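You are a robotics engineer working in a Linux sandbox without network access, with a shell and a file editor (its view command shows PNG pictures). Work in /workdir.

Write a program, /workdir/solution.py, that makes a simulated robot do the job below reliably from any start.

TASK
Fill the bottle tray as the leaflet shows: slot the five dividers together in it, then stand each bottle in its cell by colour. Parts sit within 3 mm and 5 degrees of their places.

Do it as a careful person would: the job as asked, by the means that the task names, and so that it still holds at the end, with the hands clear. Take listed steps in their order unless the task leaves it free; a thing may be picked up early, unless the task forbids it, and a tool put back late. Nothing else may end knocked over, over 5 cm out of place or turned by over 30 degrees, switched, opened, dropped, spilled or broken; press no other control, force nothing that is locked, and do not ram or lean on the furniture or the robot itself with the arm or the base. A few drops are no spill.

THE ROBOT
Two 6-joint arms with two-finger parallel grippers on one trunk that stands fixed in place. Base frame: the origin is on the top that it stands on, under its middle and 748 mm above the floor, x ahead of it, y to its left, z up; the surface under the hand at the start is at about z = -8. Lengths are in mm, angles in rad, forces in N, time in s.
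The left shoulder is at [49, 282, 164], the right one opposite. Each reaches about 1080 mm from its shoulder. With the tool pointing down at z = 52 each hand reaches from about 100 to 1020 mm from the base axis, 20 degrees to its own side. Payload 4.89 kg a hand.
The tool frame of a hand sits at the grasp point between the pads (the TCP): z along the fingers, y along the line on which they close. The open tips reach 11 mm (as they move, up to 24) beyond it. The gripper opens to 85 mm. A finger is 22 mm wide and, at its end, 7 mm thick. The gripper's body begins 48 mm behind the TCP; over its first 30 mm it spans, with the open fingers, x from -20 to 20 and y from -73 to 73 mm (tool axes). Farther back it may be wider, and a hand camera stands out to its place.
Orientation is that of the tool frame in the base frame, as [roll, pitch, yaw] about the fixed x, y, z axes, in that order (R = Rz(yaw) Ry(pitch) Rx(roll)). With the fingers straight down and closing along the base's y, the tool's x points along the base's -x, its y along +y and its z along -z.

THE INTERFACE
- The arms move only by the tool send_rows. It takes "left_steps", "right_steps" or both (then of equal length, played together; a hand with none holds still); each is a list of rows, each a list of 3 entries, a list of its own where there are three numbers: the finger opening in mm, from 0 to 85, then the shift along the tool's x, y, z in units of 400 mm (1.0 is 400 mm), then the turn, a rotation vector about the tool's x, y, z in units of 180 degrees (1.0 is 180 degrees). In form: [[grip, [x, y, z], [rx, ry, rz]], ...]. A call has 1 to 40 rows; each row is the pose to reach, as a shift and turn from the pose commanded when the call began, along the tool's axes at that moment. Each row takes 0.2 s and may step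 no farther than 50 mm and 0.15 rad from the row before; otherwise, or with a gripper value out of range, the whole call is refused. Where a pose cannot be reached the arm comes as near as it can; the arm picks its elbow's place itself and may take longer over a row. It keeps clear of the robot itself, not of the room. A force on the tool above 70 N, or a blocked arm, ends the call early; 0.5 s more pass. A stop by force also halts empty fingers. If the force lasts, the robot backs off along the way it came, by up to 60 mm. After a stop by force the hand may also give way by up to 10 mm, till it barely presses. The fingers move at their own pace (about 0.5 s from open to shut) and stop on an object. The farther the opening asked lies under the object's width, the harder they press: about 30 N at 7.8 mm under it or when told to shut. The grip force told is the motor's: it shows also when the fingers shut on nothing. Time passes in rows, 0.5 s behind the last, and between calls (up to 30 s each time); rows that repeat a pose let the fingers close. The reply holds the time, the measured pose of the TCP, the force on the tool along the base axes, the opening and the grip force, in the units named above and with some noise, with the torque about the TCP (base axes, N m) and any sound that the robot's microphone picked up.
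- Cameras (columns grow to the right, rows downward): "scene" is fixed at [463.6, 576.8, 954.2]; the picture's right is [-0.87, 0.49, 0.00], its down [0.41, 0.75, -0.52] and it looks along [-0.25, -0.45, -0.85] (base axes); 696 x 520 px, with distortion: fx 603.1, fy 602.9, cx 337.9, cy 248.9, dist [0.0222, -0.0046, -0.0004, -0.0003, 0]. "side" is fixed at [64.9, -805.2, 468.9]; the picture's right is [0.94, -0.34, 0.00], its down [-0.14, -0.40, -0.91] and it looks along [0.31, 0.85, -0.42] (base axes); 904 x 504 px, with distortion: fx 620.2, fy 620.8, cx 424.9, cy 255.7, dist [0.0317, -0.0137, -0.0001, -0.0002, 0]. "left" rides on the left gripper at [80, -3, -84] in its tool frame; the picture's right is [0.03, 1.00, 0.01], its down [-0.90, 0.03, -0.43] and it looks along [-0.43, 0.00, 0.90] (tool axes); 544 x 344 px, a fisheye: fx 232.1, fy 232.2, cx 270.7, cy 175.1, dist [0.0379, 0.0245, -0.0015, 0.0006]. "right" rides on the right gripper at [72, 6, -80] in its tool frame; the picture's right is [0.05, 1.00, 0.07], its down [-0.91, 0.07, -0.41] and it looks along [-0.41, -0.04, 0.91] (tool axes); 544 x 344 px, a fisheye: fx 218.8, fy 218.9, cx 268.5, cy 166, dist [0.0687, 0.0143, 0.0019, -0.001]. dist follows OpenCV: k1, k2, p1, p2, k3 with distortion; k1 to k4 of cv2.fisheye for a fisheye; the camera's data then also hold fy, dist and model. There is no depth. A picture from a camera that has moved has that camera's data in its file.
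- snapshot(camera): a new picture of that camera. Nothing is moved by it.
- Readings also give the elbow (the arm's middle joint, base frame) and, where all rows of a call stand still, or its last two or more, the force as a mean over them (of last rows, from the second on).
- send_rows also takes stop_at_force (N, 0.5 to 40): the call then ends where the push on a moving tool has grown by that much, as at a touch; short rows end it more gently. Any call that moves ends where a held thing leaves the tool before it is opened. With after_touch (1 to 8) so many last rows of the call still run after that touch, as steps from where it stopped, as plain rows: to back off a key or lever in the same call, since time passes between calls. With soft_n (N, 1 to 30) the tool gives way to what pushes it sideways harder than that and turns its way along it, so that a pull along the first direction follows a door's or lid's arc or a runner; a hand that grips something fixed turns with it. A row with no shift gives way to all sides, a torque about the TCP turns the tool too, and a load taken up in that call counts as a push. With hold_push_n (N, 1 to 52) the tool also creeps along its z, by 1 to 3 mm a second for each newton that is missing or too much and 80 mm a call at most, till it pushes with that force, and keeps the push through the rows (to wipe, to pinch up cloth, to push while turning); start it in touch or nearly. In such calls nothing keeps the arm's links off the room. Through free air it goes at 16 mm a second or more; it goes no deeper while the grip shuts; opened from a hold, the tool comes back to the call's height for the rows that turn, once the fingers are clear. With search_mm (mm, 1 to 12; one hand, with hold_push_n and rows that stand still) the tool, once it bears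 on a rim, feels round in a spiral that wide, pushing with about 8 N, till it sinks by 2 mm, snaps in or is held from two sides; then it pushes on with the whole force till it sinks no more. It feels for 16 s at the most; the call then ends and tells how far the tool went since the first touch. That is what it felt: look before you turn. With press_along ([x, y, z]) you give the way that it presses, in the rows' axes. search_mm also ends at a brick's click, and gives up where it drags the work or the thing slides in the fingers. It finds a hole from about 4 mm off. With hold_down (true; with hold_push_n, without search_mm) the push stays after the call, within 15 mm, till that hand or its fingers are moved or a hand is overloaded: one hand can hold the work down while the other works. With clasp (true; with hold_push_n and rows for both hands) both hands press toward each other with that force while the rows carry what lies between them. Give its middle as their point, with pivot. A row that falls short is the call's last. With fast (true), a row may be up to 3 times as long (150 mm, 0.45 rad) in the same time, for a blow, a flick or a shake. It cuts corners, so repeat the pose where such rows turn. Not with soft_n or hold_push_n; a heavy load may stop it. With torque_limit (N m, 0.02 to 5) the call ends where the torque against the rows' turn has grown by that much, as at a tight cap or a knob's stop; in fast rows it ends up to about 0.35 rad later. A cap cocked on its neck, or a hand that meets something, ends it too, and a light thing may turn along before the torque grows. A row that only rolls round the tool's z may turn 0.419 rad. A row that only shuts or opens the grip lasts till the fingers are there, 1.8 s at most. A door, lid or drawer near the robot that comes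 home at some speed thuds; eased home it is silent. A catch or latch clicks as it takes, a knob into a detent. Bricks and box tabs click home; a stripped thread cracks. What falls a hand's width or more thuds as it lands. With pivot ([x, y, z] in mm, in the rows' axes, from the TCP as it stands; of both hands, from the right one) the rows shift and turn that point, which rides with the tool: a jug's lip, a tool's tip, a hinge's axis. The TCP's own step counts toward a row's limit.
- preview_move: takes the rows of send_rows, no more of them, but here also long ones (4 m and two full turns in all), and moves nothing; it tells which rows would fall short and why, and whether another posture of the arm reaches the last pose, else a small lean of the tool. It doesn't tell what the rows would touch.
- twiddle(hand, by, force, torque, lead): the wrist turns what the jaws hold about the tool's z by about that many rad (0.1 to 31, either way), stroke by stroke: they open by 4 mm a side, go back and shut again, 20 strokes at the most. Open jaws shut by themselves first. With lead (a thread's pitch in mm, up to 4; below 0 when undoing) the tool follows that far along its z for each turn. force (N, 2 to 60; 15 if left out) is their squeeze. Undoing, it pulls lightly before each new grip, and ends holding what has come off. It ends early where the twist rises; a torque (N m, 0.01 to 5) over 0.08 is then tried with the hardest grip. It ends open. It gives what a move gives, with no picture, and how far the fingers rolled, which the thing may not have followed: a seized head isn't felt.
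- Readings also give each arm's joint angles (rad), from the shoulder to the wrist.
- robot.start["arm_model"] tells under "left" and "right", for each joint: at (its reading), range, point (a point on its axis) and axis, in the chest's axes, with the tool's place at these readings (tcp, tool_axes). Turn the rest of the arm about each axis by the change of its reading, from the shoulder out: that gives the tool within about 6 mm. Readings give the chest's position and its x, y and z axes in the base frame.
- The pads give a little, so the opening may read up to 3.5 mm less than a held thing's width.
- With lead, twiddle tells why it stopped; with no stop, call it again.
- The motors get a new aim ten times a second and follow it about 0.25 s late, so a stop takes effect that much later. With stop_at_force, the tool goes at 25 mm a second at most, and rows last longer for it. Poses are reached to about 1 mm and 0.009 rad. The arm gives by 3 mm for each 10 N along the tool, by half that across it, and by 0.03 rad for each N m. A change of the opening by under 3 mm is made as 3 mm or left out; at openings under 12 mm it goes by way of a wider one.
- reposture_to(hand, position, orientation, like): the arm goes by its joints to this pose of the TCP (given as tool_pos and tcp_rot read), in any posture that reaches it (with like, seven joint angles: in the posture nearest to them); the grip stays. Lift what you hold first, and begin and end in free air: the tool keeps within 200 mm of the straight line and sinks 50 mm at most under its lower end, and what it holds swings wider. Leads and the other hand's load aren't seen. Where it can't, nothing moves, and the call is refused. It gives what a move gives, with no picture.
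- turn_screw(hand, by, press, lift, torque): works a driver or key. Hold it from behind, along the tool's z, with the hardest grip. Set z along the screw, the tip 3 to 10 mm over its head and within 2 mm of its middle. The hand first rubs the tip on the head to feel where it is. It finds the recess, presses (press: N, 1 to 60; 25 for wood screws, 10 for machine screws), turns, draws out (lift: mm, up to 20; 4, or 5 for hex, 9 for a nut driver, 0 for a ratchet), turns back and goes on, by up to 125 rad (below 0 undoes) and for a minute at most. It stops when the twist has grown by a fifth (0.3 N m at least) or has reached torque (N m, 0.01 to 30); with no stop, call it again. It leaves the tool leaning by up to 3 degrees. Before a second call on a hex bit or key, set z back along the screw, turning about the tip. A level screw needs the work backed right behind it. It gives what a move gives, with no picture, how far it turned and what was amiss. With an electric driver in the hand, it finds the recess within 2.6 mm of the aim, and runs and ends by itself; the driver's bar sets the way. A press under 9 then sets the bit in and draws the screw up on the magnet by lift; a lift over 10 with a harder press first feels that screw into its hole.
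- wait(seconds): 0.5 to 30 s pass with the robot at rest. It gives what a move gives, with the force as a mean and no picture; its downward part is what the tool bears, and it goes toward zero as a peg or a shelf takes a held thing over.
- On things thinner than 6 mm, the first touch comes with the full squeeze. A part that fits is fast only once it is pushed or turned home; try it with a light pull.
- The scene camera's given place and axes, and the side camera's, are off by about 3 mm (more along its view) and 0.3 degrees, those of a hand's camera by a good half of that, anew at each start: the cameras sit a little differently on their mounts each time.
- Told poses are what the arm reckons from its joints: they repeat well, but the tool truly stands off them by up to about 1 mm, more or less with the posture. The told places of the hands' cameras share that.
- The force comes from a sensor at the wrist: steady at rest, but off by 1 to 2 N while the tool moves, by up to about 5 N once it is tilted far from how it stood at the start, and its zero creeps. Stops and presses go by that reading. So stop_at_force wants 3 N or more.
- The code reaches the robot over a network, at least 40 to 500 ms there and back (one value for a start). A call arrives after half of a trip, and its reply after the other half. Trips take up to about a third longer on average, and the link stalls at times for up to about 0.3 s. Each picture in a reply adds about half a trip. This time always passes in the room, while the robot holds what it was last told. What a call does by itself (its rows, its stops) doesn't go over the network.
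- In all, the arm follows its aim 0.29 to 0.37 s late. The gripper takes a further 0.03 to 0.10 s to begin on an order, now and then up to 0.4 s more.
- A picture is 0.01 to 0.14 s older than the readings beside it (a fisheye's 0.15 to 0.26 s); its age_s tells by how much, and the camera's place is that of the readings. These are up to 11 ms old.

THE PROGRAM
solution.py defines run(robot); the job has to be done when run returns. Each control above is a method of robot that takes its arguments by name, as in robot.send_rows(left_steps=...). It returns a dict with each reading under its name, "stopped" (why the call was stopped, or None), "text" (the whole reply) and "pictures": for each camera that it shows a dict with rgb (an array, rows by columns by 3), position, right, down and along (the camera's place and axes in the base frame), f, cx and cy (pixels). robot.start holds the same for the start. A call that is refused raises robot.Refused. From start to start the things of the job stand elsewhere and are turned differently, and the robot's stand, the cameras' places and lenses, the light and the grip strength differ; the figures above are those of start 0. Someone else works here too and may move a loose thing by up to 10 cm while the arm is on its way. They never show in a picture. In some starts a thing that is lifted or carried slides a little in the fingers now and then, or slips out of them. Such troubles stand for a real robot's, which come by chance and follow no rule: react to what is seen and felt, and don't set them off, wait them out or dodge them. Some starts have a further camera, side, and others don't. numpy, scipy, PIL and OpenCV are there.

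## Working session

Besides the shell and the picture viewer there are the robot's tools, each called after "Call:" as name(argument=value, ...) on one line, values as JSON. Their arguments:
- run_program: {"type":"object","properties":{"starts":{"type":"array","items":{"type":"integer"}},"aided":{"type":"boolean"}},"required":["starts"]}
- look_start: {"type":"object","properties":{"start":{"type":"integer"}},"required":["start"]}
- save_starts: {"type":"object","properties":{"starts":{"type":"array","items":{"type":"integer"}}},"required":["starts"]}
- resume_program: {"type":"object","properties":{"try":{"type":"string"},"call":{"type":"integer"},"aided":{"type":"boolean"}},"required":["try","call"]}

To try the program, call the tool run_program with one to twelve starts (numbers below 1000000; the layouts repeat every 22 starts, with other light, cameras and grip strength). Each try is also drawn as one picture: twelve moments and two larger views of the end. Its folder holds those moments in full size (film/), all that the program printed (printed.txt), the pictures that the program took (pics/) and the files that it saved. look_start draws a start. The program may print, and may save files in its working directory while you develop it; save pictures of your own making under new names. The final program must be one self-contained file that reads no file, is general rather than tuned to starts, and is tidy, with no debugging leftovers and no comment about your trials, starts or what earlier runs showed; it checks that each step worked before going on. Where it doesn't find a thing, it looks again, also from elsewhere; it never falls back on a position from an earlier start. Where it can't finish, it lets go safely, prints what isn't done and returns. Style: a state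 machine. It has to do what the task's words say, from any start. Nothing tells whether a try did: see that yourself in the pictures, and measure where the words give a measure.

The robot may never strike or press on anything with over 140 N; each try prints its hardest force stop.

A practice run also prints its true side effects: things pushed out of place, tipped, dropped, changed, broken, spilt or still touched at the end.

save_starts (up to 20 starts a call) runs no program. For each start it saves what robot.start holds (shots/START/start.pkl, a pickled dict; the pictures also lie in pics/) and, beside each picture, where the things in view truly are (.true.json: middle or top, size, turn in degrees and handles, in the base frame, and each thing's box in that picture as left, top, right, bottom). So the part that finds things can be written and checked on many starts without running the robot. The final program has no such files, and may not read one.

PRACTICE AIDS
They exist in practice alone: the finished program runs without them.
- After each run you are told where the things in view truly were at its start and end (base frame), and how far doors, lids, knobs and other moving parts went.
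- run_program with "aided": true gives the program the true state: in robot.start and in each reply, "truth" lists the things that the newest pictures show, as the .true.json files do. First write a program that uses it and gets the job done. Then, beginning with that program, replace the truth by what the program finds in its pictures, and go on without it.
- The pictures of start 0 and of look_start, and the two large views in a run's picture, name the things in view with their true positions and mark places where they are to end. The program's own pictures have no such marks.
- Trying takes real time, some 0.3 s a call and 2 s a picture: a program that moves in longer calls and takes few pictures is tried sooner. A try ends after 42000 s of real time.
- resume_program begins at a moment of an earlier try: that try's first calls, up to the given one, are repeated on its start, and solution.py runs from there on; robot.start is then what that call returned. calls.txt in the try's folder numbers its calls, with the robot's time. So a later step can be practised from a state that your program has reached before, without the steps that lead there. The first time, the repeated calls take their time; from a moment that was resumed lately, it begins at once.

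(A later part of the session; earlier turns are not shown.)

```bash
cd /workdir/dev; cat parts/80_job.py
```

```text
# ---------------------------------------------------------------------------- the job

TOUCH = 6.0
PUSH = {"long": 6.0, "short": 10.0, "bottle": 6.0}
PRESS, DRAG_PUSH = 14.0, 8.0
HELD_DOUBT = {"bottle": (1.5, 0.4, 3, 0.004, 0.03, 0), "short": (2, 0.5, 4, 0.005, 0.04, 0.005),
              "long": (2, 0.5, 4, 0.005, 0.03, 0.005)}
EDGE_ON_DOUBT = (0.1, 0.5, 0.1, 0.005, 0.001, 0.005)
NUDGES = [(0, 0), (0, 0), (1.5, 0), (-1.5, 0), (0, 1.5), (0, -1.5), (3, 0), (-3, 0), (0, 3), (0, -3)]
SLIPS = [pose((x, 0, z), Y * pitch) for x in (0, 9, -9, 18, -18) for z in (0, -7) for pitch in (0, 0.1, -0.1)]
OFF_CENTRE = 1.9
MOST_SETBACKS, MOST_SEARCHES, MOST_HANDOVERS = 24, 4, 4
MIDDLE_STATIONS = [(330, 50, 1.57), (490, 150, 3.14), (320, 240, 3.14), (440, 215, 2.2)]
SIDE_STATIONS = [(330, 740, -1.57), (200, 890, -1.57), (390, 940, -2.4), (280, 1090, -1.57), (330, 1120, 3.14)]


class Job:
    """The state machine: each state is a method that returns the next state, or None at the end."""

    def __init__(self, robot):
        self.bench = Bench(robot.start["pictures"])
        self.hands = Hands(robot, self.bench)
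        self.scene = robot.start["pictures"]["scene"]
        self.area = self.focus = self.move = self.stuck = None
        self.views, self.leads, self.failures, self.drags = [], [], [], []
        self.searches = self.setbacks = self.handovers = 0

    def run(self):
        state = self.survey
        while state:
            state = self.step(state)

    def step(self, state):
        try:
            return state()
        except (Setback, self.hands.robot.Refused) as setback:
            print(f"{state.__name__}: {setback}")
            self.setbacks += 1
            if state in (self.give_up, self.finish):
                return self.finish if state == self.give_up else None
            return self.recover if self.setbacks < MOST_SETBACKS else self.give_up

    # ---- finding the things

    def overview(self):
        """Views of the area from high up."""
        hands, middle, views = self.hands, self.area[:, 1].mean(), []
        for hand, side in zip(HANDS, (1, -1)):
            for x, y, yaw in MIDDLE_STATIONS if middle == 0 else SIDE_STATIONS if middle * side > 0 else []:
                views += hands.look_from(hand, tool_down((x, side * y, SAFE_HEIGHT), side * yaw))
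        return views

    def survey(self):
        """Looks over the bench, first where the scene camera points, till the tray is found."""
        bench, hands = self.bench, self.hands
        for hand in HANDS:
            hands.move(hand, [raised(hands.at(hand), max(SAFE_HEIGHT - hands.at(hand)[2, 3], 0))])
        eye, along = np.array(self.scene["position"]), np.array(self.scene["along"])
        aim = eye[1] - eye[2] * along[1] / along[2]
        for middle in sorted((0, 1100, -1100), key=lambda y: abs(y - aim)):
            self.area = np.array([(-60, middle - 640), (760, middle + 640)])
            self.views = self.overview() + hands.fixed_views()
            if bench.track_tray(self.views, self.area):
                bench.calibrate(self.views)
                bench.read_leaflet(self.views, self.area)
                bench.update(self.views, self.area, sureness=0.55)
                self.focus = bench.tray.middle
                return self.calibrate
        return self.finish

    def calibrate(self):
        """Looks at the tray from close by, to learn how the cameras sit."""
        for hand in reversed(HANDS):
            self.views += self.hands.look_round(self.bench.tray.top, 225, 3, hand)
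        self.bench.calibrate(self.views)
        return self.choose

    def search(self):
        """Looks for what is missing: first round the spot of the last trouble, then all over the bench."""
        bench, hands = self.bench, self.hands
        self.searches += 1
        if self.searches > MOST_SEARCHES:
            bench.write_off()
            return self.choose if bench.complete() else self.finish
        views = hands.look_round(self.focus, 230 + 45 * self.searches, 4, turn=self.searches)
        area = area_round(self.focus, 260)
        if self.searches > 1:
            views, area = views + self.overview(), self.area
        views += hands.fixed_views()
        bench.track_tray(views, area)
        bench.read_leaflet(views, self.area)
        bench.update(views, area)
        fits = [fit for tile in tiles(area) for fit in bench.sightings(views, tile)]
        self.leads = [fit.thing for fit in sorted(fits, key=lambda fit: -fit.merit)[:4] if fit.merit > 0.3]
        return self.examine

    def examine(self):
        """Looks closely at each spot where a missing part seems to lie."""
        bench = self.bench
        self.leads = [lead for lead in self.leads if bench.missing(lead.kind, lead.colour)]
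        if not self.leads:
            return self.choose
        point = self.leads.pop(0).middle
        views = self.hands.look_round(point, 230, 5)
        for fit in bench.sightings(views, area_round(point, 170)):
            if fit.merit > 0.55:
                bench.adopt(fit.thing)
        return self.examine

    def recover(self):
        """Frees the hands that hold nothing; then goes on with a part that is still held, or searches."""
        bench, hands, move = self.bench, self.hands, self.move
        if not bench.tray:
            return self.survey
        if not move:
            return self.search
        if hands.holds(move.hand):
            return self.release if move.engaged else self.carry
        if not hands.load[move.hand]:
            self.failures.append((move.hand, move.pick))
        hands.load[move.hand], self.move = None, move.giver if hands.load[other_hand(move.hand)] else None
        self.focus = np.append(hands.at(move.hand)[:2, 3], bench.table + 40)
        bench.doubt(move.part)
        hands.follow(move.hand, [lookout(hands.aim[move.hand])], row=20.0)
        hands.grip(move.hand, 85.0)
        return self.recover

    # ---- taking a part

    def choose(self):
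        """Picks the next part, its place and a move; of parts that are equally due, those by the arms' bases go first."""
        bench, hands = self.bench, self.hands
        self.move = None
        if not bench.complete():
            return self.search
        self.searches = self.handovers = 0
        bench.loose.sort(key=lambda part: min(np.linalg.norm(part.middle - arm.base) for arm in hands.arms.values()))
        for part, places in bench.due():
            planners = [Planner(hands, part, place, self.failures) for place in places]
            for move in filter(None, (planner.first_move() for planner in planners)):
                self.move = min(move, self.move or move, key=lambda move: move.cost)
                if move.cost < HANDOVER_COST:
                    break
            if self.move and self.move.cost < MOST_COST:
                return self.approach
            self.move, self.stuck = None, planners[0]
            if not bench.rests(part):
                return self.drag
        return self.inspect

    def drag(self):
        """Drags a fallen part that no grip can take toward free room, under the shut fingertips."""
        hands, part = self.hands, self.stuck.part
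        plan = self.stuck.drag([shift for spot, shift in self.drags if np.linalg.norm(spot - part.middle) < 20])
        self.focus = part.middle
        if plan:
            hand, touch, shift = plan
            self.drags.append((part.middle, shift))
            hands.go(hand, raised(touch, 70), then=[touch, pose(shift) @ touch])
            hands.grip(hand, 0.0)
            hands.follow(hand, [raised(touch, -15)], row=4.0, stop_at_force=TOUCH)
            hands.follow(hand, [pose(shift) @ hands.aim[hand]], row=4.0, hold_push_n=DRAG_PUSH, press_along=(-Z @ touch[:3, :3]).tolist())
            hands.move(hand, [raised(hands.aim[hand], 70)])
            hands.grip(hand, 85.0)
        self.failures.clear()
        self.bench.doubt(part)
        raise Setback(f"no grip could take the {part.name} as it lay")

    def approach(self):
        """Goes to above the part and looks whether it is still there."""
        bench, hands, move = self.bench, self.hands, self.move
        self.focus = move.part.middle
        cramped = hands.space(move.hand, True, 85.0).room([lookout(move.pick)])[0] < 0
        hands.opening[move.hand] = move.grip.openings[0] if cramped else 85.0
        if not hands.try_go(move.hand, lookout(move.pick), then=[move.pick]):
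            self.failures.append((move.hand, move.pick))
            return self.choose
        views, area = [hands.view(move.hand)], area_round(self.focus, 150)
        if move.engaged:
            bench.track_tray(views, area)
        bench.update(views, area)
        if move.part not in bench.loose and not bench.complete():
            raise Setback(f"the {move.part.name} is not where it was")
        if move.part in bench.loose and bench.complete() and np.linalg.norm(move.part.middle - self.focus) < 6:
            return self.grasp
        return self.choose

    def grasp(self):
        """Feels down to the part and shuts the fingers on it."""
        hands, move = self.hands, self.move
        hand, grip = move.hand, move.grip
        hands.opening[hand] = grip.openings[0]
        hands.move(hand, [hands.aim[hand], backed(move.pick, APPROACH)])
        hands.settle(hand, backed(move.pick, APPROACH))
        hold = move.pick
        if hands.follow(hand, [move.pick], row=4.0, stop_at_force=TOUCH):
            short = np.linalg.norm((hands.at(hand) - move.pick)[:3, 3])
            if short > grip.give + 2:
                raise Setback("the fingers met something on their way to the part")
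            hold = backed(move.pick, short) @ pose(0.8 * Z * (tip_reach(grip.openings[0]) - tip_reach(grip.width)))
            hands.settle(hand, hold)
        if not -3 <= hands.grip(hand, 0.0) - grip.width <= 3 + grip.slack:
            hands.grip(hand, grip.openings[0])
            raise Setback("the fingers did not shut on the part as they should")
        hands.load[hand] = Thing(move.part.kind, inverse(hold) @ move.pick @ inverse(grip.tool))
        if move.giver:
            return self.take_over
        self.bench.loose.remove(move.part)
        return self.insert if move.engaged else self.lift

    def lift(self):
        hands, move, part = self.hands, self.move, self.move.part
        rise = LIFT[part.kind] if self.bench.rests(part) else max(LIFT.values())
        hands.move(move.hand, move.grip.way_up(hands.aim[move.hand], rise, part.tilt), row=15.0)
        return self.carry

    def hand_over(self):
        """Holds the part out to the other hand, which comes and looks how it sits."""
        hands, held = self.hands, self.move
        self.handovers += 1
        plan = Planner(hands, held.part, held.place, self.failures).handover(held)
        if not plan or self.handovers > MOST_HANDOVERS + self.setbacks:
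            return self.put_down
        offer, self.move = plan
        held.part.at = offer @ hands.load[held.hand].at
        hands.go(held.hand, offer)
        hands.go(self.move.hand, lookout(self.move.pick))
        self.fit_held(held, [hands.view(hand) for hand in HANDS], FALLEN_DOUBT[held.part.kind])
        return self.grasp

    def take_over(self):
        """The giving hand lets go and draws back."""
        hands, giver = self.hands, self.move.giver
        hands.grip(giver.hand, giver.grip.openings[1])
        hands.load[giver.hand] = None
        hands.move(giver.hand, [hands.aim[giver.hand] @ pose(-60 * Z)], row=20.0)
        hands.grip(giver.hand, 85.0)
        return self.carry

    # ---- putting it in its place

    def seat(self):
        """The tool's pose with the part at its goal."""
        move = self.move
        nudge = pose((*NUDGES[move.tries], 0))
        return self.bench.goal(move.place) @ move.end_spin @ nudge @ inverse(self.hands.load[move.hand].at)

    def height(self):
        """How far the held part is above its seat."""
        return self.hands.at(self.move.hand)[2, 3] - self.seat()[2, 3]

    def carry(self):
        """Takes the part to above its place, and the other hand to where it can watch."""
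        hands, move = self.hands, self.move
        if move.end_spin is None:
            return self.hand_over
        seat = self.seat()
        arrival, entry = raised(seat, ARRIVAL[move.part.kind]), raised(seat, ENTRY[move.part.kind])
        if not hands.try_go(move.hand, arrival, then=[seat]):
            return self.put_down
        move.part.at = entry @ hands.load[move.hand].at
        move.watched = hands.watch(other_hand(move.hand), move.part, [entry, arrival, seat])
        return self.show

    def show(self):
        """Where no hand can watch, turns a divider's face to the scene camera to see how it sits in the fingers."""
        hands, move = self.hands, self.move
        if move.watched or move.engaged or move.part.kind == "bottle":
            return self.align
        middle = apply(hands.aim[move.hand], hands.load[move.hand].middle)
        ray = self.scene["position"] - middle
        turn = wrap(2 * (np.arctan2(ray[0], -ray[1]) - yaw_of(move.part.at))) / 2
        for angle in (0.7 * turn, 0.7 * wrap(turn + np.pi), 0):
            if hands.try_go(move.hand, pose(middle + 25 * Z, Z * angle) @ pose(-middle) @ hands.aim[move.hand]):
                self.measure(face_on=True)
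                break
        hands.go(move.hand, raised(self.seat(), ARRIVAL[move.part.kind]))
        return self.align

    def fit_held(self, move, views, doubt):
        """Finds how the part sits in the fingers of the move's hand; it may have slid in them."""
        hands, hand, part = self.hands, move.hand, move.part
        if not hands.holds(hand):
            raise Setback("the part has slipped out")
        part.at = hands.at(hand) @ hands.load[hand].at
        pivot, fits = pose(move.grip.point), []
        for slip in SLIPS:
            guess = Thing(part.kind, part.at @ pivot @ slip @ inverse(pivot), part.colour)
            fits.append(Fit(guess, views, self.bench.things(), doubt, move.grip.point, reach=12))
            if fits[0].support > 0.65 and fits[0].end_support > 0.55:
                break
        best = max(fits, key=lambda fit: 2 * fit.support + fit.end_support + 0.3 * (fit is fits[0]))
        if best.holds(0.5):
            part.at = best.thing.at
            hands.load[hand].at = inverse(hands.at(hand)) @ part.at

    def measure(self, face_on):
        """Looks where the tray is and how the part sits in the fingers."""
        bench, hands, move = self.bench, self.hands, self.move
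        hand, part = move.hand, move.part
        views = [hands.view(hand)] + ([hands.view(other_hand(hand))] if move.watched else hands.fixed_views())
        part.at = hands.at(hand) @ hands.load[hand].at
        if not bench.track_tray(views, area_round(bench.tray.middle, 260), [part]):
            raise Setback("the tray is not to be seen")
        bench.match_views(views, [part])
        self.fit_held(move, views, HELD_DOUBT[part.kind] if face_on else EDGE_ON_DOUBT)

    def align(self):
        """Brings the part right over its place, till a new look asks for next to no change."""
        hands, hand = self.hands, self.move.hand
        for _ in range(4):
            self.measure(face_on=self.move.watched or self.move.part.kind == "bottle")
            entry = raised(self.seat(), self.move.entry)
            miss = entry[:3, 3] - hands.at(hand)[:3, 3]
            if np.linalg.norm(miss[:2]) > 30:
                raise Setback("the tray has been moved")
            if np.linalg.norm(miss) < 4:
                break
            hands.move(hand, [raised(entry, max(-miss[2], 0)), entry], row=15.0)
        return self.insert

    def insert(self):
        """Lowers the part till it bears; where that is short of its seat, backs off to look and try again."""
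        hands, move, kind = self.hands, self.move, self.move.part.kind
        hands.settle(move.hand, raised(self.seat(), move.entry))
        hands.follow(move.hand, [raised(hands.aim[move.hand], -self.height() - 6)], row=3.0, stop_at_force=PUSH[kind])
        if not hands.holds(move.hand):
            raise Setback("the part has slipped out")
        if self.height() < 8:
            return self.release
        if move.tries + 1 == len(NUDGES):
            return self.release if move.engaged else self.put_down
        move.tries += 1
        if kind == "short" and self.height() < SIZES["long"][2] - 5:
            move.entry = self.height() + 2
        hands.move(move.hand, [raised(hands.aim[move.hand], move.entry - self.height())], row=10.0)
        return self.show

    def release(self):
        hands, move = self.hands, self.move
        hands.grip(move.hand, move.grip.openings[1])
        hands.load[move.hand] = None
        self.bench.fill(move.place, move.part)
        hands.move(move.hand, [raised(hands.aim[move.hand], 40)], row=20.0)
        return self.press if move.part.kind == "short" else self.check

    def press(self):
        """Presses a short divider home at its middle, with the shut fingers, and feels whether it is."""
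        hands, move = self.hands, self.move
        hands.grip(move.hand, 0.0)
        at = hands.aim[move.hand]
        tip = apply(at, (-10 * np.clip(10 * at[2, 0], -1, 1), 3, FINGER_REACH))
        home = pose(move.part.top - tip) @ at
        hands.move(move.hand, [raised(home, tip[2] - move.part.top[2])])
        hands.follow(move.hand, [raised(home, -10)], row=3.0, stop_at_force=PRESS)
        if abs(hands.at(move.hand)[2, 3] - home[2, 3]) > 7:
            move.place.vacate()
        hands.move(move.hand, [raised(hands.aim[move.hand], 15)])
        return self.check

    def check(self):
        """Looks whether the part sits in its place."""
        hands, move = self.hands, self.move
        hands.move(move.hand, [raised(hands.aim[move.hand], 30)])
        hands.grip(move.hand, 85.0)
        self.focus = move.part.middle
        self.bench.verify([move.place], [hands.view(move.hand)], OFF_CENTRE)
        return self.choose

    # ---- ending

    def inspect(self):
        """Looks at the tray from several sides, to see that all has stayed in place."""
        bench = self.bench
        self.focus = bench.tray.middle
        views = self.hands.look_round(bench.tray.top + 30 * Z, 225, 3)
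        return self.finish if bench.verify(bench.places, views, OFF_CENTRE + 0.5) else self.choose

    def set_down(self):
        """Lowers what a hand holds onto a free spot of the table, or else where it is, and lets go of it."""
        hands = self.hands
        for hand in filter(hands.holds, HANDS):
            balls = carried(hands.aim[hand], hands.load[hand].balls())
            foot = np.append(balls[:, :2].mean(0), (balls[:, 2] - balls[:, 3]).min())
            goals = [pose(spot + 20 * Z - foot) @ hands.aim[hand] for spot in self.bench.free_spots()]
            for goal in itertools.islice(itertools.compress(goals, hands.space(hand, True).room(goals) > 8), 3):
                if hands.try_go(hand, goal):
                    break
            hands.follow(hand, [raised(hands.aim[hand], self.bench.table - hands.aim[hand][2, 3])], row=4.0, stop_at_force=TOUCH)
            hands.grip(hand, min(hands.width(hand) + 14, 85.0))
            hands.load[hand], self.focus = None, hands.at(hand)[:3, 3]
            hands.move(hand, [backed(hands.aim[hand], 70)], row=20.0)
            hands.grip(hand, 85.0)
        self.move = None

    def put_down(self):
        """Puts down a part that cannot be brought to its place as it is held, to take it anew."""
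        part = self.move.part
        self.set_down()
        raise Setback(f"the {part.name} had to be put down")

    def give_up(self):
        self.set_down()
        return self.finish

    def finish(self):
        """Tells what is not done, and takes the hands clear."""
        bench, hands = self.bench, self.hands
        undone = [place.wants.name for place in bench.places if not place.part] + ["the bottles"] * (not bench.knows_cells())
        print("Not in place: " + ", ".join(undone) if undone else "The tray is filled.")
        for hand in HANDS:
            hands.follow(hand, [raised(hands.aim[hand], max(250 - hands.aim[hand][2, 3], 0))])


def run(robot):
    Job(robot).run()
```

```bash
cd /workdir/dev; cat parts/00_head.py parts/60_bench.py
```

```text
"""Fill the bottle tray: the long divider, the four short ones, then the bottles by colour.

The things are found by fitting their known shapes to the edges in the pictures. A state
machine (Job) takes one part after the other from where it is to its place, and looks or
feels after every step. Lengths are in mm, angles in rad, forces in N. A pose is a 4 x 4
matrix; a part's own frame lies in the middle of its foot, x along its length and z up.
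"""
import itertools

import cv2
import numpy as np
from scipy import ndimage
from scipy.spatial.transform import Rotation

HANDS = ("left", "right")
X, Y, Z = np.eye(3)

TRAY_HALF = np.array([127.0, 55.0])
TRAY_INNER = np.array([118.0, 46.0])
TRAY_HEIGHT = 46.0
TRAY_FLOOR = 4.0
GROOVES = (-72.0, -24.0, 24.0, 72.0)
GROOVE_MOUTH = 4.5
CELL_COLUMNS = (-96.0, -48.0, 0.0, 48.0, 96.0)
CELL_ROWS = (24.0, -24.0)
COLOURS = ("red", "yellow", "green", "blue", "white")

SIZES = {"tray": (254.0, 110.0, 46.0), "long": (244.0, 4.0, 54.0), "short": (100.0, 4.0, 70.0),
         "bottle": (40.0, 40.0, 104.0), "rack": (90.0, 184.0, 28.0), "leaflet": (420.0, 2.0, 297.0)}
SLOT_DEPTH = 28.0
RACK_FLOOR = 8.0
BOTTLE_HEIGHT = 104.0
BOTTLE_RADIUS = 20.0
CAP_RADIUS = 12.0
LEAFLET_LEAN, LEAFLET_FOOT = 0.54, 10.0
LEAFLET_DOTS = [(x, 0.0, z) for z in (74.5, 48.5) for x in (74.5, 100.5, 126.5, 152.5, 178.5)]


# ---------------------------------------------------------------------------- geometry

def unit(v):
    return v / (np.linalg.norm(v, axis=-1, keepdims=True) + 1e-12)


def dot(a, b):
    return np.sum(a * b, axis=-1)


def wrap(angle):
    return (angle + np.pi) % (2 * np.pi) - np.pi


def pose(shift=(0, 0, 0), turn=(0, 0, 0)):
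    """The pose with this origin and this rotation vector."""
    T = np.eye(4)
    T[:3, :3] = Rotation.from_rotvec(turn).as_matrix()
    T[:3, 3] = shift
    return T


def inverse(T):
    return np.linalg.inv(T)


def apply(T, points):
    return np.asarray(points, float) @ T[:3, :3].T + T[:3, 3]


def raised(T, by):
    return pose(Z * by) @ T


def turn_of(T):
    return Rotation.from_matrix(T[..., :3, :3]).as_rotvec()


def yaw_of(T):
    return np.arctan2(T[1, 0], T[0, 0])


def angle_between(a, b):
    return np.arccos(np.clip(dot(unit(a), unit(b)), -1, 1))


def tool_down(point, yaw, lean=0.0):
    """Fingers down at a point, the camera on the side that yaw names; lean raises the camera."""
    return pose(point, Z * yaw) @ pose(turn=X * np.pi) @ pose(turn=Y * lean)


def chain(a, b, radius, count):
    """Balls (x, y, z, radius) from a to b; a and b may be stacks of points."""
    a, b = np.broadcast_arrays(np.asarray(a, float), np.asarray(b, float))
    centres = a[..., None, :] + np.linspace(0, 1, count)[:, None] * (b - a)[..., None, :]
    return np.concatenate([centres, np.full(centres.shape[:-1] + (1,), float(radius))], -1)


def carried(poses, balls):
    """Balls given in a frame, at one pose of that frame or at a stack of them."""
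    centres = balls[:, :3] @ np.swapaxes(poses[..., :3, :3], -1, -2) + poses[..., None, :3, 3]
    return np.concatenate([centres, np.broadcast_to(balls[:, 3:], centres.shape[:-1] + (1,))], -1)


def gap_to_balls(moving, fixed):
    """Least gap between each set in a stack of balls and the other balls."""
    apart = np.linalg.norm(moving[..., :, None, :3] - fixed[..., None, :, :3], axis=-1)
    return (apart - moving[..., :, None, 3] - fixed[..., None, :, 3]).min(axis=(-1, -2))


def gap_to_box(moving, box):
    frame, half = box
    beyond = np.abs((moving[..., :3] - frame[:3, 3]) @ frame[:3, :3]) - half
    apart = np.linalg.norm(np.maximum(beyond, 0), axis=-1) + np.minimum(beyond.max(-1), 0)
    return (apart - moving[..., 3]).min(-1)


class Thing:
    """A thing on the table: its kind, its pose and, for a bottle, its colour."""

    def __init__(self, kind, at, colour=None):
        self.kind, self.at, self.colour = kind, at, colour
        self.size = np.array(SIZES[kind])

    @property
    def name(self):
        return f"{self.colour} bottle" if self.colour else f"{self.kind} divider"

    @property
    def middle(self):
        return apply(self.at, Z * self.size[2] / 2)

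    @property
    def top(self):
        return apply(self.at, Z * self.size[2])

    @property
    def tilt(self):
        return angle_between(self.at[:3, 2], Z)

    def boxes(self):
        """The boxes (frame, half sizes) that make up anything but a bottle."""
        half = self.size / 2
        own = [(Z * half[2], half)]
        if self.kind == "tray":
            wall = (TRAY_HALF[0] - TRAY_INNER[0]) / 2
            own = [(Z * half[2] + side * axis * (half - wall), half + axis * (wall - half)) for axis in (X, Y) for side in (-1, 1)]
        elif self.kind == "rack":
            own = [((x, 0, half[2]), np.array([8.0, 86.0, half[2]])) for x in (-28, 28)]
            own.append((Z * RACK_FLOOR / 2, np.array([*half[:2], RACK_FLOOR / 2])))
        return [(self.at @ pose(centre), extent) for centre, extent in own]

    def covers(self, point, margin=0.0):
        """Whether a point lies over or under the thing's foot."""
        return bool((np.abs(apply(inverse(self.at), point)[:2]) < self.size[:2] / 2 + margin).all())

    def balls(self):
        """Balls that fill a bottle, or line a divider's lower edge and ends."""
        if self.kind == "bottle":
            own = np.vstack([chain(Z * 16, Z * 64, 21, 4), chain(Z * 88, Z * 93, 13, 2)])
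        else:
            end, up = X * (self.size[0] / 2 - 2), Z * (self.size[2] - 2)
            own = np.vstack([chain(Z * 3 - end, Z * 3 + end, 4, int(self.size[0] / 12)),
                             chain(end + Z * 15, end + up, 4, 4), chain(Z * 15 - end, up - end, 4, 4)])
        return carried(self.at, own)


# ---------------------------------------------------------------------------- what is where

STOCK = {("short", None): len(GROOVES), ("long", None): 1, **{("bottle", colour): len(CELL_ROWS) for colour in COLOURS}}
RESTING_DOUBT = {"bottle": (2, 2, 0, 0, 0, 0), "short": (3, 1.5, 0, 0, 0, 0.02), "long": (4, 1.5, 0, 0, 0, 0.015)}
MOST_RETAKES = 3
TILTED_DOUBT = {"bottle": (0.7, 3, 2, 0.04, 0.01, 0), "short": (1.5, 1, 1.5, 0.015, 0.02, 0.015), "long": (2, 1, 1.5, 0.015, 0.01, 0.01)}


def area_round(point, reach):
    return point[:2] - reach, point[:2] + reach


def tiles(area):
    """Overlapping pieces of an area, each small enough to search for a fallen part."""
    counts = np.ceil((area[1] - area[0] - 120) / 401).astype(int)
    step = (area[1] - area[0] - 120) / counts
    return [(area[0] + step * index, area[0] + step * index + step + 120) for index in np.ndindex(*counts)]


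class Place:
    """Where a part belongs, in the tray's frame, and the part that has been put there."""

    def __init__(self, kind, at, colour=None):
        self.wants = Thing(kind, at, colour)
        self.part, self.retakes = None, 0

    def vacate(self):
        self.part, self.retakes = None, self.retakes + 1


class Bench:
    """What is known of the things: the tray with its places, the loose parts and the fixtures."""

    def __init__(self, cameras):
        self.mounts = {camera: np.zeros(6) for camera in cameras}
        self.table = -5.0
        self.tray = self.rack = self.leaflet = None
        self.stock, self.loose = dict(STOCK), []
        self.places = [Place("long", pose(Z * TRAY_FLOOR))]
        self.places += [Place("short", pose((x, 0, TRAY_FLOOR), Z * np.pi / 2)) for x in GROOVES]

    def things(self):
        placed = [place.part for place in self.places]
        return [thing for thing in [self.tray, self.rack, self.leaflet] + placed + self.loose if thing]

    def goal(self, place):
        return self.tray.at @ place.wants.at

    def knows_cells(self):
        return any(place.wants.colour for place in self.places)

    def missing(self, kind, colour):
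        return self.stock[kind, colour] - sum((thing.kind, thing.colour) == (kind, colour) for thing in self.things())

    def complete(self):
        return bool(self.tray) and self.knows_cells() and not any(self.missing(*sort) for sort in STOCK)

    def write_off(self):
        """Goes on without the parts that cannot be found."""
        self.stock = {sort: count - self.missing(*sort) for sort, count in self.stock.items()}

    def rests(self, part):
        """Whether a loose part stands as it was set out: a bottle on the table, a divider in the rack."""
        foot = self.table + RACK_FLOOR * (part.kind != "bottle")
        return part.tilt < 0.06 and abs(part.at[2, 3] - foot) < 4 and not self.tray.covers(part.middle)

    def sits_in(self, part, place):
        """Whether a part has entered a place, even if it is not yet right in it."""
        off = inverse(self.goal(place)) @ part.at
        square = part.kind == "bottle" or abs(off[1, 0]) < 0.1
        return square and part.tilt < 0.25 and np.hypot(*off[:2, 3]) < 6 and off[2, 3] < 40

    def due(self):
        """The parts for the leaflet's first open step, each with its possible places; fallen ones go first, then the back row."""
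        steps = [[place for place in step if not place.part] for step in (self.places[:1], self.places[1:5], self.places[5:])]
        choices = []
        for part in self.loose:
            places = [place for place in next(filter(None, steps), []) if place.wants.name == part.name]
            if places:
                choices.append((part, [place for place in places if self.sits_in(part, place)] or places))
        return sorted(choices, key=lambda choice: (self.rests(choice[0]), self.places.index(choice[1][0]) // 5))

    def fill(self, place, part):
        place.part, part.at = part, self.goal(place)

    def doubt(self, part):
        """Forgets a fallen part that may have been touched, so that it is looked for anew."""
        if part in self.loose and not self.rests(part):
            self.loose.remove(part)

    def put_tray(self, at):
        """Takes the tray, which is alike from both sides, with its front as it was or toward the robot."""
        front = yaw_of(self.tray.at) if self.tray else -np.pi / 2
        self.tray = Thing("tray", at @ pose(turn=Z * np.pi * (abs(wrap(yaw_of(at) - front)) > np.pi / 2)))
        for place in self.places:
            if place.part:
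                self.fill(place, place.part)

    def round_tray(self, at, extra=()):
        """The other things, were the tray at this pose."""
        inside = [Thing(p.wants.kind, at @ p.wants.at) for p in self.places if p.part]
        return inside + self.loose + list(extra)

    def track_tray(self, views, area, held=()):
        """Fits the tray where it was, or else looks for it in the area; tells whether it was seen."""
        at = self.tray and self.tray.at
        for _ in range(2):
            if at is not None:
                tray = Thing("tray", raised(at, self.table - at[2, 3]))
                if Fit(tray, views, self.round_tray(tray.at, held), (2, 2, 0, 0, 0, 0.015), reach=6).holds(0.6, 30):
                    self.put_tray(tray.at)
                    return True
            at = find_tray(views, area, self.table, lambda guess: self.round_tray(guess, held))
            if at is None:
                break
            if not self.tray:
                self.table = at[2, 3]
        return False

    def match_views(self, views, held):
        """Makes the further views agree with the first on where the tray is."""
        tray = Thing("tray", self.tray.at)
        mounts = {view.camera: view.detach() for view in views[1:]}
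        Fit(tray, views, self.round_tray(tray.at, held), (2, 2, 0, 0, 0, 0.01), reach=4.5, mounts=mounts)
        self.put_tray(tray.at)

    def calibrate(self, views):
        """Fits the cameras' mounts and the table's height along with the tray."""
        tray = Thing("tray", self.tray.at)
        before = {camera: mount.copy() for camera, mount in self.mounts.items()}
        if Fit(tray, views, self.round_tray(tray.at), (2, 2, 3, 0, 0, 0.01), mounts=self.mounts).holds(0.8, 200):
            self.table = tray.at[2, 3]
            self.put_tray(tray.at)
            return True
        for camera, mount in before.items():
            self.mounts[camera][:] = mount
        return False

    def read_leaflet(self, views, area):
        self.leaflet = self.leaflet or find_leaflet(views, area, self.table, self.things())
        colours = self.leaflet and not self.knows_cells() and read_leaflet(self.leaflet, views, self.things())
        if colours:
            cells = itertools.product(CELL_ROWS, CELL_COLUMNS)
            self.places += [Place("bottle", pose((x, y, TRAY_FLOOR)), colour) for (y, x), colour in zip(cells, colours)]

    def refit(self, part, views):
        if part.tilt < 0.06:
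            return Fit(part, views, self.things(), RESTING_DOUBT[part.kind], Z * part.size[2], reach=6)
        return Fit(part, views, self.things(), TILTED_DOUBT[part.kind], Z * part.size[2] / 2, reach=6)

    def verify(self, places, views, off_centre):
        """Empties the places whose part is not seen there, or is a bottle too far off centre; tells whether all was well."""
        self.track_tray(views, area_round(self.tray.middle, 260))
        filled = [place for place in places if place.part and place.retakes < MOST_RETAKES]
        for place in filled:
            part, fit = place.part, self.refit(place.part, views)
            astray = fit.holds() and part.kind == "bottle" and np.hypot(*fit.state[:2]) > off_centre
            if astray or fit.count >= 30 and fit.support < 0.4:
                place.vacate()
                self.loose += [part] * bool(astray)
            else:
                part.at = fit.start
        return all(place.part for place in filled)

    def is_free(self, part):
        """Whether a part that stands here would be clear of the tray and of the known parts."""
        if self.tray and self.tray.covers(part.middle, 5):
            return False
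        return not any(other.covers(part.middle, 14) or part.covers(other.middle, 14) for other in self.loose)

    def free_spots(self):
        """Spots on the table round the tray, the freest first."""
        spots = np.array([(x, self.tray.middle[1] + y, self.table) for x in range(160, 480, 40) for y in range(-400, 401, 40)])
        return spots[np.argsort(depth_in(self.things(), spots + 20 * Z))][:40]

    def update(self, views, area, sureness=0.8):
        """Refits the loose parts in the area, forgets those that have gone, and looks whether missing ones stand there."""
        for part in list(self.loose):
            if (part.middle[:2] > area[0]).all() and (part.middle[:2] < area[1]).all():
                fit = self.refit(part, views)
                if not fit.holds(0.5):
                    part.at = fit.start
                    if fit.count >= 40:
                        self.loose.remove(part)
        for kind in RESTING_DOUBT:
            if any(self.missing(*sort) for sort in STOCK if sort[0] == kind):
                guesses = [part for part in find_standing(kind, views, area, self.table) if self.missing(kind, part.colour)]
                fits = [self.refit(part, views) for part in guesses if self.is_free(part)]
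                for fit in sorted(fits, key=lambda fit: -fit.support):
                    part = fit.thing
                    if self.missing(kind, part.colour) and self.is_free(part):
                        again = self.refit(part, views)
                        self.loose += [part] * bool(again.holds(sureness, 40) and again.end_support > sureness - 0.5)
        self.place_rack()

    def sightings(self, views, area):
        """For each sort of part that is missing, its best fit in the area, however it may lie."""
        lost = [Thing(kind, np.eye(4), colour) for kind, colour in STOCK if self.missing(kind, colour)]
        return [fit for part in lost for fit in find_fallen(part, views, area, self.table, self.things())[:1]]

    def adopt(self, part):
        """Takes a part as found; a bottle's frame is turned so that its y is level."""
        if part.kind == "bottle":
            part.at = part.at @ pose(turn=Z * np.arctan2(part.at[2, 1], part.at[2, 0]))
        self.loose.append(part)

    def place_rack(self):
        shorts = [part for part in self.loose if part.kind == "short" and self.rests(part)]
        if len(shorts) == len(GROOVES) and np.ptp([part.middle @ shorts[0].at[:3, 0] for part in shorts]) < 12:
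            middle = np.mean([part.middle for part in shorts], axis=0)
            self.rack = Thing("rack", pose((*middle[:2], self.table), Z * yaw_of(shorts[0].at)))
```

```bash
cd /workdir/dev; cat parts/70_hands.py parts/75_grips.py
```

```text
# ---------------------------------------------------------------------------- both hands

SAFE_HEIGHT = 365.0
ARM_CLEARANCE = 35.0
HAND_CAMERA = np.array([78.0, 0.0, -82.0])


class Setback(Exception):
    """A step did not go as planned."""


class NoWay(Setback):
    """A hand cannot get to where it should."""


def other_hand(hand):
    return HANDS[hand == "left"]


def viewpoint(point, bearing, slant, distance):
    """A tool pose whose camera looks at the point from that bearing, slant from the upright, and distance."""
    eye = apply(pose(point, Z * bearing), distance * np.array([np.sin(slant), 0, np.cos(slant)]))
    return tool_down(eye, bearing, 0.35 - slant) @ pose(-HAND_CAMERA)


class Hands(Driver):
    """Moves the arms about among the things and each other, and takes the pictures."""

    def __init__(self, robot, bench):
        super().__init__(robot)
        self.bench = bench
        self.arms = {hand: Arm(hand, robot.start) for hand in HANDS}
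        self.load = dict.fromkeys(HANDS)

    def nearest_first(self, point):
        return sorted(HANDS, key=lambda hand: np.linalg.norm(point - self.arms[hand].base))

    def holds(self, hand):
        return bool(self.load[hand]) and self.width(hand) > 1.8

    def balls(self, hand, at=None):
        """The arm with its load, as it stands or at that pose."""
        at = self.at(hand) if at is None else at
        load = [carried(at, self.load[hand].balls())] if self.load[hand] else []
        return np.vstack([self.arms[hand].balls(at, self.width(hand))] + load)

    def view(self, camera):
        balls = [self.arms[hand].solve(self.at(hand)[None])[2][0][0] if hand == camera
                 else self.arms[hand].balls(self.at(hand), self.width(hand)) for hand in HANDS]
        gripper = (self.at(camera), self.width(camera)) if camera in HANDS else ()
        return View(camera, self.picture(camera), self.bench.mounts[camera], self.bench.table, np.vstack(balls), *gripper)

    def fixed_views(self):
        return [self.view(camera) for camera in self.bench.mounts if camera not in HANDS]

    def space(self, hand, alone=False, opening=None, without=None):
        """The hand's free space as it is, or empty at that opening; alone, the other arm is taken to give way."""
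        robot_balls = self.balls(other_hand(hand))[:4 if alone else None]
        things = [thing for thing in self.bench.things() if thing is not without]
        load = self.load[hand].balls() if self.load[hand] and opening is None else None
        opening = max(self.opening[hand], self.width(hand)) if opening is None else opening
        return Space(self.arms[hand], self.at(hand), opening, self.bench.table, things, robot_balls, load)

    def move(self, hand, way, **options):
        stop = self.follow(hand, way, **options)
        if stop:
            raise Setback(stop)

    def way_to(self, hand, goal):
        """A way to the goal that is free and that the arm can take, or None."""
        way = self.space(hand).route(self.aim[hand], goal)
        return way if way is not None and self.reaches(hand, way) else None

    def go(self, hand, goal, then=()):
        """Takes the hand to the goal; first the other arm makes room for this way and for the poses to come."""
        way = self.space(hand, alone=True).route(self.aim[hand], goal)
        if way is not None:
            ahead = np.vstack([self.balls(hand, at) for at in [goal, *then]])
            self.make_room(other_hand(hand), ahead, np.vstack([self.balls(hand, at) for at in way[::3]]))
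            way = self.way_to(hand, goal)
        if way is None or gap_to_balls(ahead, self.balls(other_hand(hand))) < 4:
            raise NoWay("there is no free way")
        self.move(hand, way)

    def make_room(self, hand, ahead, passed):
        """Parks the hand with its arm as clear as it gets of the balls where the other arm will be, or will pass."""
        def clearance(at):
            own = self.balls(hand, at)[4:]
            return sum(weight * min(gap_to_balls(own, balls), ARM_CLEARANCE) for weight, balls in ((0.75, ahead), (0.25, passed)))

        now = clearance(self.at(hand))
        if now == ARM_CLEARANCE or self.load[hand]:
            return
        arm = self.arms[hand]
        spots = [tool_down((*(arm.base[:2] + radius * np.array([np.cos(heading), arm.side * np.sin(heading)])), height), np.pi)
                 for height in (420, 560) for heading in (0.55, 0.8, 0.3, 1.1, 0.0, -0.4, -0.8) for radius in (355, 280, 480)]
        scores = [clearance(at) if room > 3 else now for at, room in zip(spots, self.space(hand).room(spots))]
        for k in np.argsort(np.negative(scores), kind="stable")[:8]:
            way = self.way_to(hand, spots[k]) if scores[k] > now else None
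            if way is not None:
                self.move(hand, way)
                return

    def try_go(self, hand, goal, then=()):
        try:
            self.go(hand, goal, then)
        except NoWay:
            return False
        return True

    def look_from(self, hand, station):
        """The view from that pose, in a list that is empty if the hand cannot get there."""
        return [self.view(hand)] if self.try_go(hand, station) else []

    def stations(self, hand, point, distance, turn):
        """Poses round a point for the hand to look from, as steep and as near to that distance as it can get."""
        bearings = np.linspace(-np.pi, np.pi, 12, endpoint=False) + turn
        rings = np.array([[viewpoint(point, bearing, slant, distance + farther) for bearing in bearings]
                          for farther in (0, 90) for slant in (0.42, 0.75)])
        space = self.space(hand, alone=True)
        free = np.array([space.room(ring) > 3 for ring in rings]) & (rings[..., 2, 3] > self.bench.table + 145)
        stations = rings[free.argmax(0), np.arange(len(bearings))][free.any(0)]
        return stations[np.argsort(self.arms[hand].solve(stations)[0][:, 5])]

    def look_round(self, point, distance, count, hand=None, turn=0.0):
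        """Views of a point from up to so many sides, by that hand or else by the one that gets farthest round it."""
        choices = [(each, self.stations(each, point, distance, turn)) for each in self.nearest_first(point) if hand in (each, None)]
        hand, stations = max(choices, key=lambda choice: len(choice[1]))
        chosen = np.unique(((np.arange(count) + 0.5) / count * len(stations)).astype(int))[:len(stations)]
        return [view for station in stations[chosen] for view in self.look_from(hand, station)]

    def watch(self, hand, part, poses):
        """Brings the hand's camera to where it sees the part's face while the other hand is at these poses."""
        busy = np.vstack([self.balls(other_hand(hand), at) for at in poses])
        screen = self.arms[other_hand(hand)].balls(poses[0], 20.0)
        stations = np.array([self.aim[hand]] + [
            viewpoint(part.middle, bearing, slant, distance) for distance in (270, 350) for slant in (0.75, 0.95)
            for bearing in yaw_of(part.at) + np.linspace(0, 2 * np.pi, 12, endpoint=False)])
        eyes = stations[:, :3, :3] @ HAND_CAMERA + stations[:, :3, 3]
        rays, distances = unit(eyes - part.middle), np.linalg.norm(eyes - part.middle, axis=1)
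        facing = np.hypot(*rays[:, :2].T) if part.kind == "bottle" else np.abs(rays @ part.at[:3, 1])
        off_axis = angle_between(-rays, stations[:, :3, 2] - 0.36 * stations[:, :3, 0])
        costs = distances / 100 - 6 * facing + 1.5 * (np.arange(len(eyes)) > 0)
        costs += np.linalg.norm(eyes - self.arms[hand].base, axis=1) / 400
        good = (self.space(hand).room(stations) > 3) & (facing > 0.3) & (off_axis < 0.45) & (distances < 500)
        good &= (gap_to_balls(chain(eyes, part.middle + 90 * rays, 20, 8), screen) > 0) & (stations[:, 2, 3] > self.bench.table + 145)
        for k in [k for k in np.argsort(costs) if good[k] and gap_to_balls(self.balls(hand, stations[k]), busy) > 15][:4]:
            way = self.way_to(hand, stations[k]) if k else []
            if way is not None:
                self.move(hand, way)
                return True
        return False


# ---------------------------------------------------------------------------- choosing a grip

PAD = 11.0
APPROACH, LOOK_RISE = 32.0, 23.0
LIFT = {"long": 85.0, "short": 85.0, "bottle": 25.0}
ARRIVAL = {"long": 85.0, "short": 90.0, "bottle": 128.0}
ENTRY = {"long": 62.0, "short": 66.0, "bottle": 80.0}
HANDOVER_COST, MOST_COST = 45.0, 125.0
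DRAGS = np.array([pose(turn=Z * k * np.pi / 12)[:3, 0] * length for length in (40, 80) for k in range(24)])
SKEWS = (0.07, 0.13, 0.16, 0.22, 0.29, 0.36, 0.44, 0.52, 0.6)
MEETINGS = np.array([
    tool_down((x, y, z), yaw, lean) @ pose(turn=X * roll) for x, y, z, yaw, lean, roll in
    itertools.product((340, 420, 260), (0, 90, -90), (250, 330), (0, 0.5, -0.5), (0, 0.4, -0.4), (0, 0.35, -0.35))])


class Grip:
    """How a hand holds a part.

    frame lies between the pads and has the tool's axes; it is given in the part's frame. The openings
    are those to take and to leave the part with, and give is how much shallower the fingers may hold it.
    To reach farther, the pads may come askew by skew; the part then lines up with them as it is lifted.
    """

    def __init__(self, frame, width, openings, give, cost, skew=0.0):
        self.point, self.width, self.give, self.cost = frame[:3, 3], width, give, cost
        self.slack = 2 * PAD * abs(skew)
        self.openings = (openings[0] + self.slack, openings[1])
        self.tool = frame @ pose(Z * (PAD - tip_reach(width)))
        self.taking = pose(self.point, X * skew) @ pose(-self.point) @ self.tool

    def way_up(self, at, rise, tilt):
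        """The tool poses that draw the part out along its own upright, unless it lies, and raise it."""
        held, found = inverse(self.tool), inverse(self.taking)
        drawn = rise if self.slack else 20.0 * (tilt < 1.1)
        way = [at @ pose((found - held)[:3, 3] + by * held[:3, 2]) for by in (0, drawn)]
        return way + [raised(way[-1], rise - drawn)]

    def sweep(self):
        """The points that the fingertips pass as they shut, as balls in the tool frame."""
        side, tip = Y * self.openings[0] / 2, Z * tip_reach(self.width)
        return np.vstack([chain(tip + X * x - side, tip + X * x + side, 0, 7) for x in (-10, 0, 10)])


def face_grip(kind, x, z, lean, cost, skew=0.0):
    _, thickness, height = SIZES[kind]
    return Grip(tool_down((x, 0, z), 0, lean), thickness, (16.0, 14.0), min(z, height - z) + 1, cost, skew)


def placing_grips(kind, skews=(0.0,)):
    """Grips that leave the part's lower end free to go into the tray, the handiest first."""
    top, leans = SIZES[kind][2], (0, 0.3, -0.3, 0.55, -0.55, 0.8, -0.8)
    if kind == "bottle":
        return [Grip(tool_down(Z * (top - 8), 0, lean), 2 * CAP_RADIUS, (48.0, 34.0), 4, 20 * abs(lean))
                for lean in leans + (1.05, -1.05, 1.3, -1.3)]
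    spots = [(20, 12), (-20, 12), (32, 12), (-32, 12), (20, 2), (-20, 2)] if kind == "short" else [(0, 8), (48, 8), (-48, 8)]
    grips = [face_grip(kind, x, top - inset, lean, 20 * abs(lean) + 7 * k, skew)
             for k, (x, inset) in enumerate(spots) for lean in leans for skew in skews]
    return sorted(grips, key=lambda grip: grip.cost)


def holding_grips(kind):
    """Grips that serve to hold the part out to the other hand: round a bottle's body, on a divider's faces or edges."""
    length, _, height = SIZES[kind]
    leans = np.linspace(-np.pi, np.pi, 16, endpoint=False)
    if kind == "bottle":
        grips = [Grip(tool_down(Z * z, 0, lean), 2 * BOTTLE_RADIUS, (60.0, 56.0), 4, 6 * abs(np.cos(lean)) + k)
                 for k, z in enumerate((42, 20)) for lean in leans]
    else:
        corners = itertools.product((length / 2 - 14, 14 - length / 2), (12, height - 12))
        grips = [face_grip(kind, x, z, lean, 0) for x, z in corners for lean in leans]
        spots = (28, -28, 0) if kind == "short" else (48, -48, 0, 96, -96)
        grips += [Grip(pose((x, 0, height / 2), X * side * np.pi / 2) @ pose(turn=Y * lean), height, (height + 15, height + 15),
                       6, 4 + k + 25 * abs(lean)) for k, x in enumerate(spots) for side in (-1, 1) for lean in (0, 0.35, -0.35)]

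    def clear_of_palm(grip):
        balls = tool_balls(grip.width)
        palm = carried(grip.tool, balls[balls[:, 2] < -65])
        return (depth_in([Thing(kind, np.eye(4))], palm[:, :3]) + palm[:, 3]).max() < -12

    return list(filter(clear_of_palm, grips))


def spins(kind):
    """The turns about its upright that leave a part as it is."""
    count = 16 if kind == "bottle" else 2
    return np.array([pose(turn=Z * 2 * np.pi * k / count) for k in range(count)])


def backed(at, by):
    """Tool poses drawn back in the plane of the pads: upward where that is upright, else along the fingers."""
    closing, pointing, back = at[..., :3, 1], at[..., :3, 2], at.copy()
    back[..., :3, 3] += by * unit(Z - closing * closing[..., 2:] - 2 * np.abs(closing[..., 2:]) * pointing)
    return back


def lookout(pick):
    """From where a hand looks at the part before it takes it."""
    return raised(backed(pick, APPROACH), LOOK_RISE)


def tightness(room):
    """The cost of having so little room; it is infinite where there is none."""
    return np.where(room > -2, 0.6 * np.maximum(10 - room, 0) + 30 * (room < 0.5), np.inf)


class Move:
    """One hand's plan to take a part, maybe from a giver's move, and to put it in its place or else to hand it on.

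    spin turns the grip round the part where it is taken, and end_spin where it is put; end_spin is None to hand it on.
    """

    def __init__(self, hand, part, place, grip, spin, end_spin, cost):
        self.hand, self.part, self.place, self.grip = hand, part, place, grip
        self.spin, self.end_spin, self.cost = spin, end_spin, cost
        self.giver, self.tries, self.watched, self.entry = None, 0, False, ENTRY[part.kind]

    @property
    def pick(self):
        return self.part.at @ self.spin @ self.grip.taking

    @property
    def engaged(self):
        """Whether the part has to stay in its place while it is put right: a short divider would draw the long one out."""
        return self.entry < ENTRY[self.part.kind]


class Planner:
    """Chooses how to bring one part to one place; failures are the hands and poses at which taking has gone wrong."""

    def __init__(self, hands, part, place, failures):
        self.hands, self.part, self.place, self.failures = hands, part, place, failures
        self.bench, self.spins = hands.bench, spins(part.kind)
        self.others = [thing for thing in self.bench.things() if thing is not part]

    def shunning(self, hand, picks):
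        costs = np.zeros(len(picks))
        for at in (at for failed_hand, at in self.failures if failed_hand == hand):
            apart = inverse(at) @ picks
            costs += (np.linalg.norm(apart[:, :3, 3], axis=1) < 45) * (6 + 14 * (np.linalg.norm(turn_of(apart), axis=1) < 0.6))
        return costs

    def pick_costs(self, hand, grip):
        """For each spin, the cost of taking the part where it is."""
        picks = self.part.at @ self.spins @ grip.taking
        space = self.hands.space(hand, True, grip.openings[0], self.part)
        way = [backed(picks, grip.give), backed(picks, APPROACH), grip.way_up(picks, LIFT[self.part.kind] + 30, self.part.tilt)[-1]]
        wishes = [space.room(picks), self.hands.space(hand, True, 85.0, self.part).room(lookout(picks))]
        costs = tightness(np.min([space.room(poses) for poses in way], axis=0)) + self.shunning(hand, picks)
        costs[depth_in(self.others, carried(picks, grip.sweep())[..., :3]).max(1) > -1.5] = np.inf
        return costs + sum(np.minimum(tightness(room), 15) for room in wishes) / 3

    def put_costs(self, hand, grip):
        """For each spin, the cost of putting the part in its place."""
        puts = self.bench.goal(self.place) @ self.spins @ grip.tool
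        space = self.hands.space(hand, True, grip.openings[1], self.part)
        return tightness(np.min([space.room(raised(puts, share * ARRIVAL[self.part.kind])) for share in (0, 0.5, 1)], axis=0))

    def ways_to_put(self, hand):
        """The grips with which the hand can put the part in its place: cost, grip and best spin."""
        costs = ((grip, self.put_costs(hand, grip)) for grip in placing_grips(self.part.kind))
        return [(grip.cost + cost.min(), grip, self.spins[cost.argmin()]) for grip, cost in costs if cost.min() < np.inf]

    def direct_move(self, grips):
        """The handiest move by which one hand brings the part to the place, or None."""
        part, goal, best = self.part, self.bench.goal(self.place), None
        engaged = self.bench.sits_in(part, self.place)
        for grip, (rank, hand) in itertools.product(grips, enumerate(self.hands.nearest_first(part.middle))):
            taking, putting = (self.hands.arms[hand].solve(at @ self.spins @ tool) for at, tool in ((part.at, grip.taking), (goal, grip.tool)))
            if not (taking[1].any() and putting[1].any()) or best and best.cost < grip.cost + 14 * rank + 3:
                continue
            rolls = [taking[0][:, 5], putting[0][:, 5]]
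            total = grip.cost + 14 * rank + np.add.outer(self.pick_costs(hand, grip), self.put_costs(hand, grip))
            total += (40 if engaged else 0.4) * np.abs(np.subtract.outer(*rolls)) + 0.2 * np.add.outer(*np.abs(rolls))
            first, last = np.unravel_index(total.argmin(), total.shape)
            if total.min() < (best.cost if best else np.inf):
                best = Move(hand, part, self.place, grip, self.spins[first], self.spins[last], total.min())
        if best and engaged:
            best.entry = max(part.at[2, 3] - goal[2, 3], 0) + 2
        return best

    def first_move(self):
        """The handiest move that brings the part to the place, or on its way there; or None."""
        kind = self.part.kind
        best = self.direct_move(placing_grips(kind))
        for skew in SKEWS if kind != "bottle" and self.part.tilt < 0.3 and not self.bench.tray.covers(self.part.middle) else ():
            best = best or self.direct_move(placing_grips(kind, (skew, -skew)))
        if best and (best.engaged or best.cost < HANDOVER_COST + 5):
            return best
        placers = [hand for hand in HANDS if self.ways_to_put(hand)]
        for hand, grip in itertools.product(HANDS if placers else (), holding_grips(kind) + placing_grips(kind)):
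            total = grip.cost + HANDOVER_COST * (1 if other_hand(hand) in placers else 1.6) + self.pick_costs(hand, grip)
            if total.min() < (best.cost if best else np.inf):
                best = Move(hand, self.part, self.place, grip, self.spins[total.argmin()], None, total.min())
        return best

    def handover(self, held):
        """The pose at which the move that holds the part offers it, and the other hand's move; or None."""
        taker, load = other_hand(held.hand), self.hands.load[held.hand]
        ways = self.ways_to_put(taker) + [(2 * HANDOVER_COST + grip.cost, grip, None) for grip in holding_grips(load.kind)]
        fingers = np.vstack([tool_balls(held.grip.width), tool_balls(held.grip.openings[1])])
        for (cost, grip, end_spin), spin in itertools.product(sorted(ways, key=lambda way: way[0]), self.spins):
            taken = load.at @ spin @ grip.tool
            if 0.9 < angle_between(taken[:3, 2], Z) < 2.4 and gap_to_balls(carried(taken, tool_balls(grip.openings[0])), fingers) > 14:
                offer = self.meeting(held.hand, taken, grip)
                if offer is not None:
                    move = Move(taker, self.part, self.place, grip, spin, end_spin, cost)
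                    move.giver = held
                    return offer, move
        return None

    def meeting(self, giver, taken, grip):
        """A pose for the giver at which both tools point down and toward each other; taken is the taker's pose in its frame."""
        hands, taker = self.hands, other_hand(giver)
        down, across = unit(Z + taken[:3, 2]), unit(Z - taken[:3, 2]) * hands.arms[taker].side
        between = stacked([hands.load[giver].middle], np.stack([np.cross(across, down), across, down], -1))
        offers = raised(MEETINGS, self.bench.table) @ inverse(between)
        offers = offers[hands.space(giver, True).room(offers) > 12]
        for way in (lambda at: at, lookout):
            offers = offers[hands.space(taker, True, 85.0).room(way(offers @ taken)) > 12]
        for offer in offers[self.shunning(taker, offers @ taken) == 0][:40]:
            pick, giving = offer @ taken, hands.arms[giver].balls(offer, hands.width(giver))
            way = [(pick, grip.openings[0]), (backed(pick, APPROACH), grip.openings[0]), (lookout(pick), 85.0)]
            if min(gap_to_balls(hands.arms[taker].balls(*step), giving) for step in way) > 12:
                return offer
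        return None

    def drag(self, tried):
        """A hand, its pose with the shut fingertips on the part, and a shift toward free room that is unlike those tried; or None."""
        part, hands = self.part, self.hands
        outline = apply(part.at, edges_of(part, part.middle + 500 * Z)[:, :3])
        ways = outline + np.linspace(0, 1, 9)[:, None, None, None] * DRAGS[:, None]
        depths = depth_in(self.others, ways)
        rubbing = np.maximum(depths - np.maximum(depths[0], -3), 0).sum(2).mean(0)
        costs = rubbing + np.maximum(depths[-1].max(1), -50) + 0.3 * np.maximum(np.abs(part.middle[0] + DRAGS[:, 0] - 330) - 130, 0)
        costs += sum(40 * (angle_between(DRAGS, shift) < 0.5) for shift in tried)
        for shift, hand, share in itertools.product(DRAGS[np.argsort(costs)[:10]], hands.nearest_first(part.middle), (0.5, 0.25, 0)):
            ahead = np.clip(np.linalg.norm(part.size) * unit(shift) @ part.at[:3, :3], -part.size, part.size) / 2
            point = part.middle + Z * part.size[1] / 2 + part.at[:3, :3] @ (share * ahead * [part.kind != "bottle", 0, 1])
            poses = np.array([tool_down(point, yaw, lean) @ pose(-Z * FINGER_REACH) for lean in (0, 0.5, -0.5) for yaw in np.arange(8) * np.pi / 4])
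            space = hands.space(hand, True, 0.0, part)
            rooms = np.min([space.room(pose(by) @ poses) for by in (0 * Z, shift / 2, shift, 70 * Z)], axis=0)
            if rooms.max() > 0:
                return hand, poses[np.argmax(rooms > min(rooms.max(), 8) - 1)], shift
        return None
```

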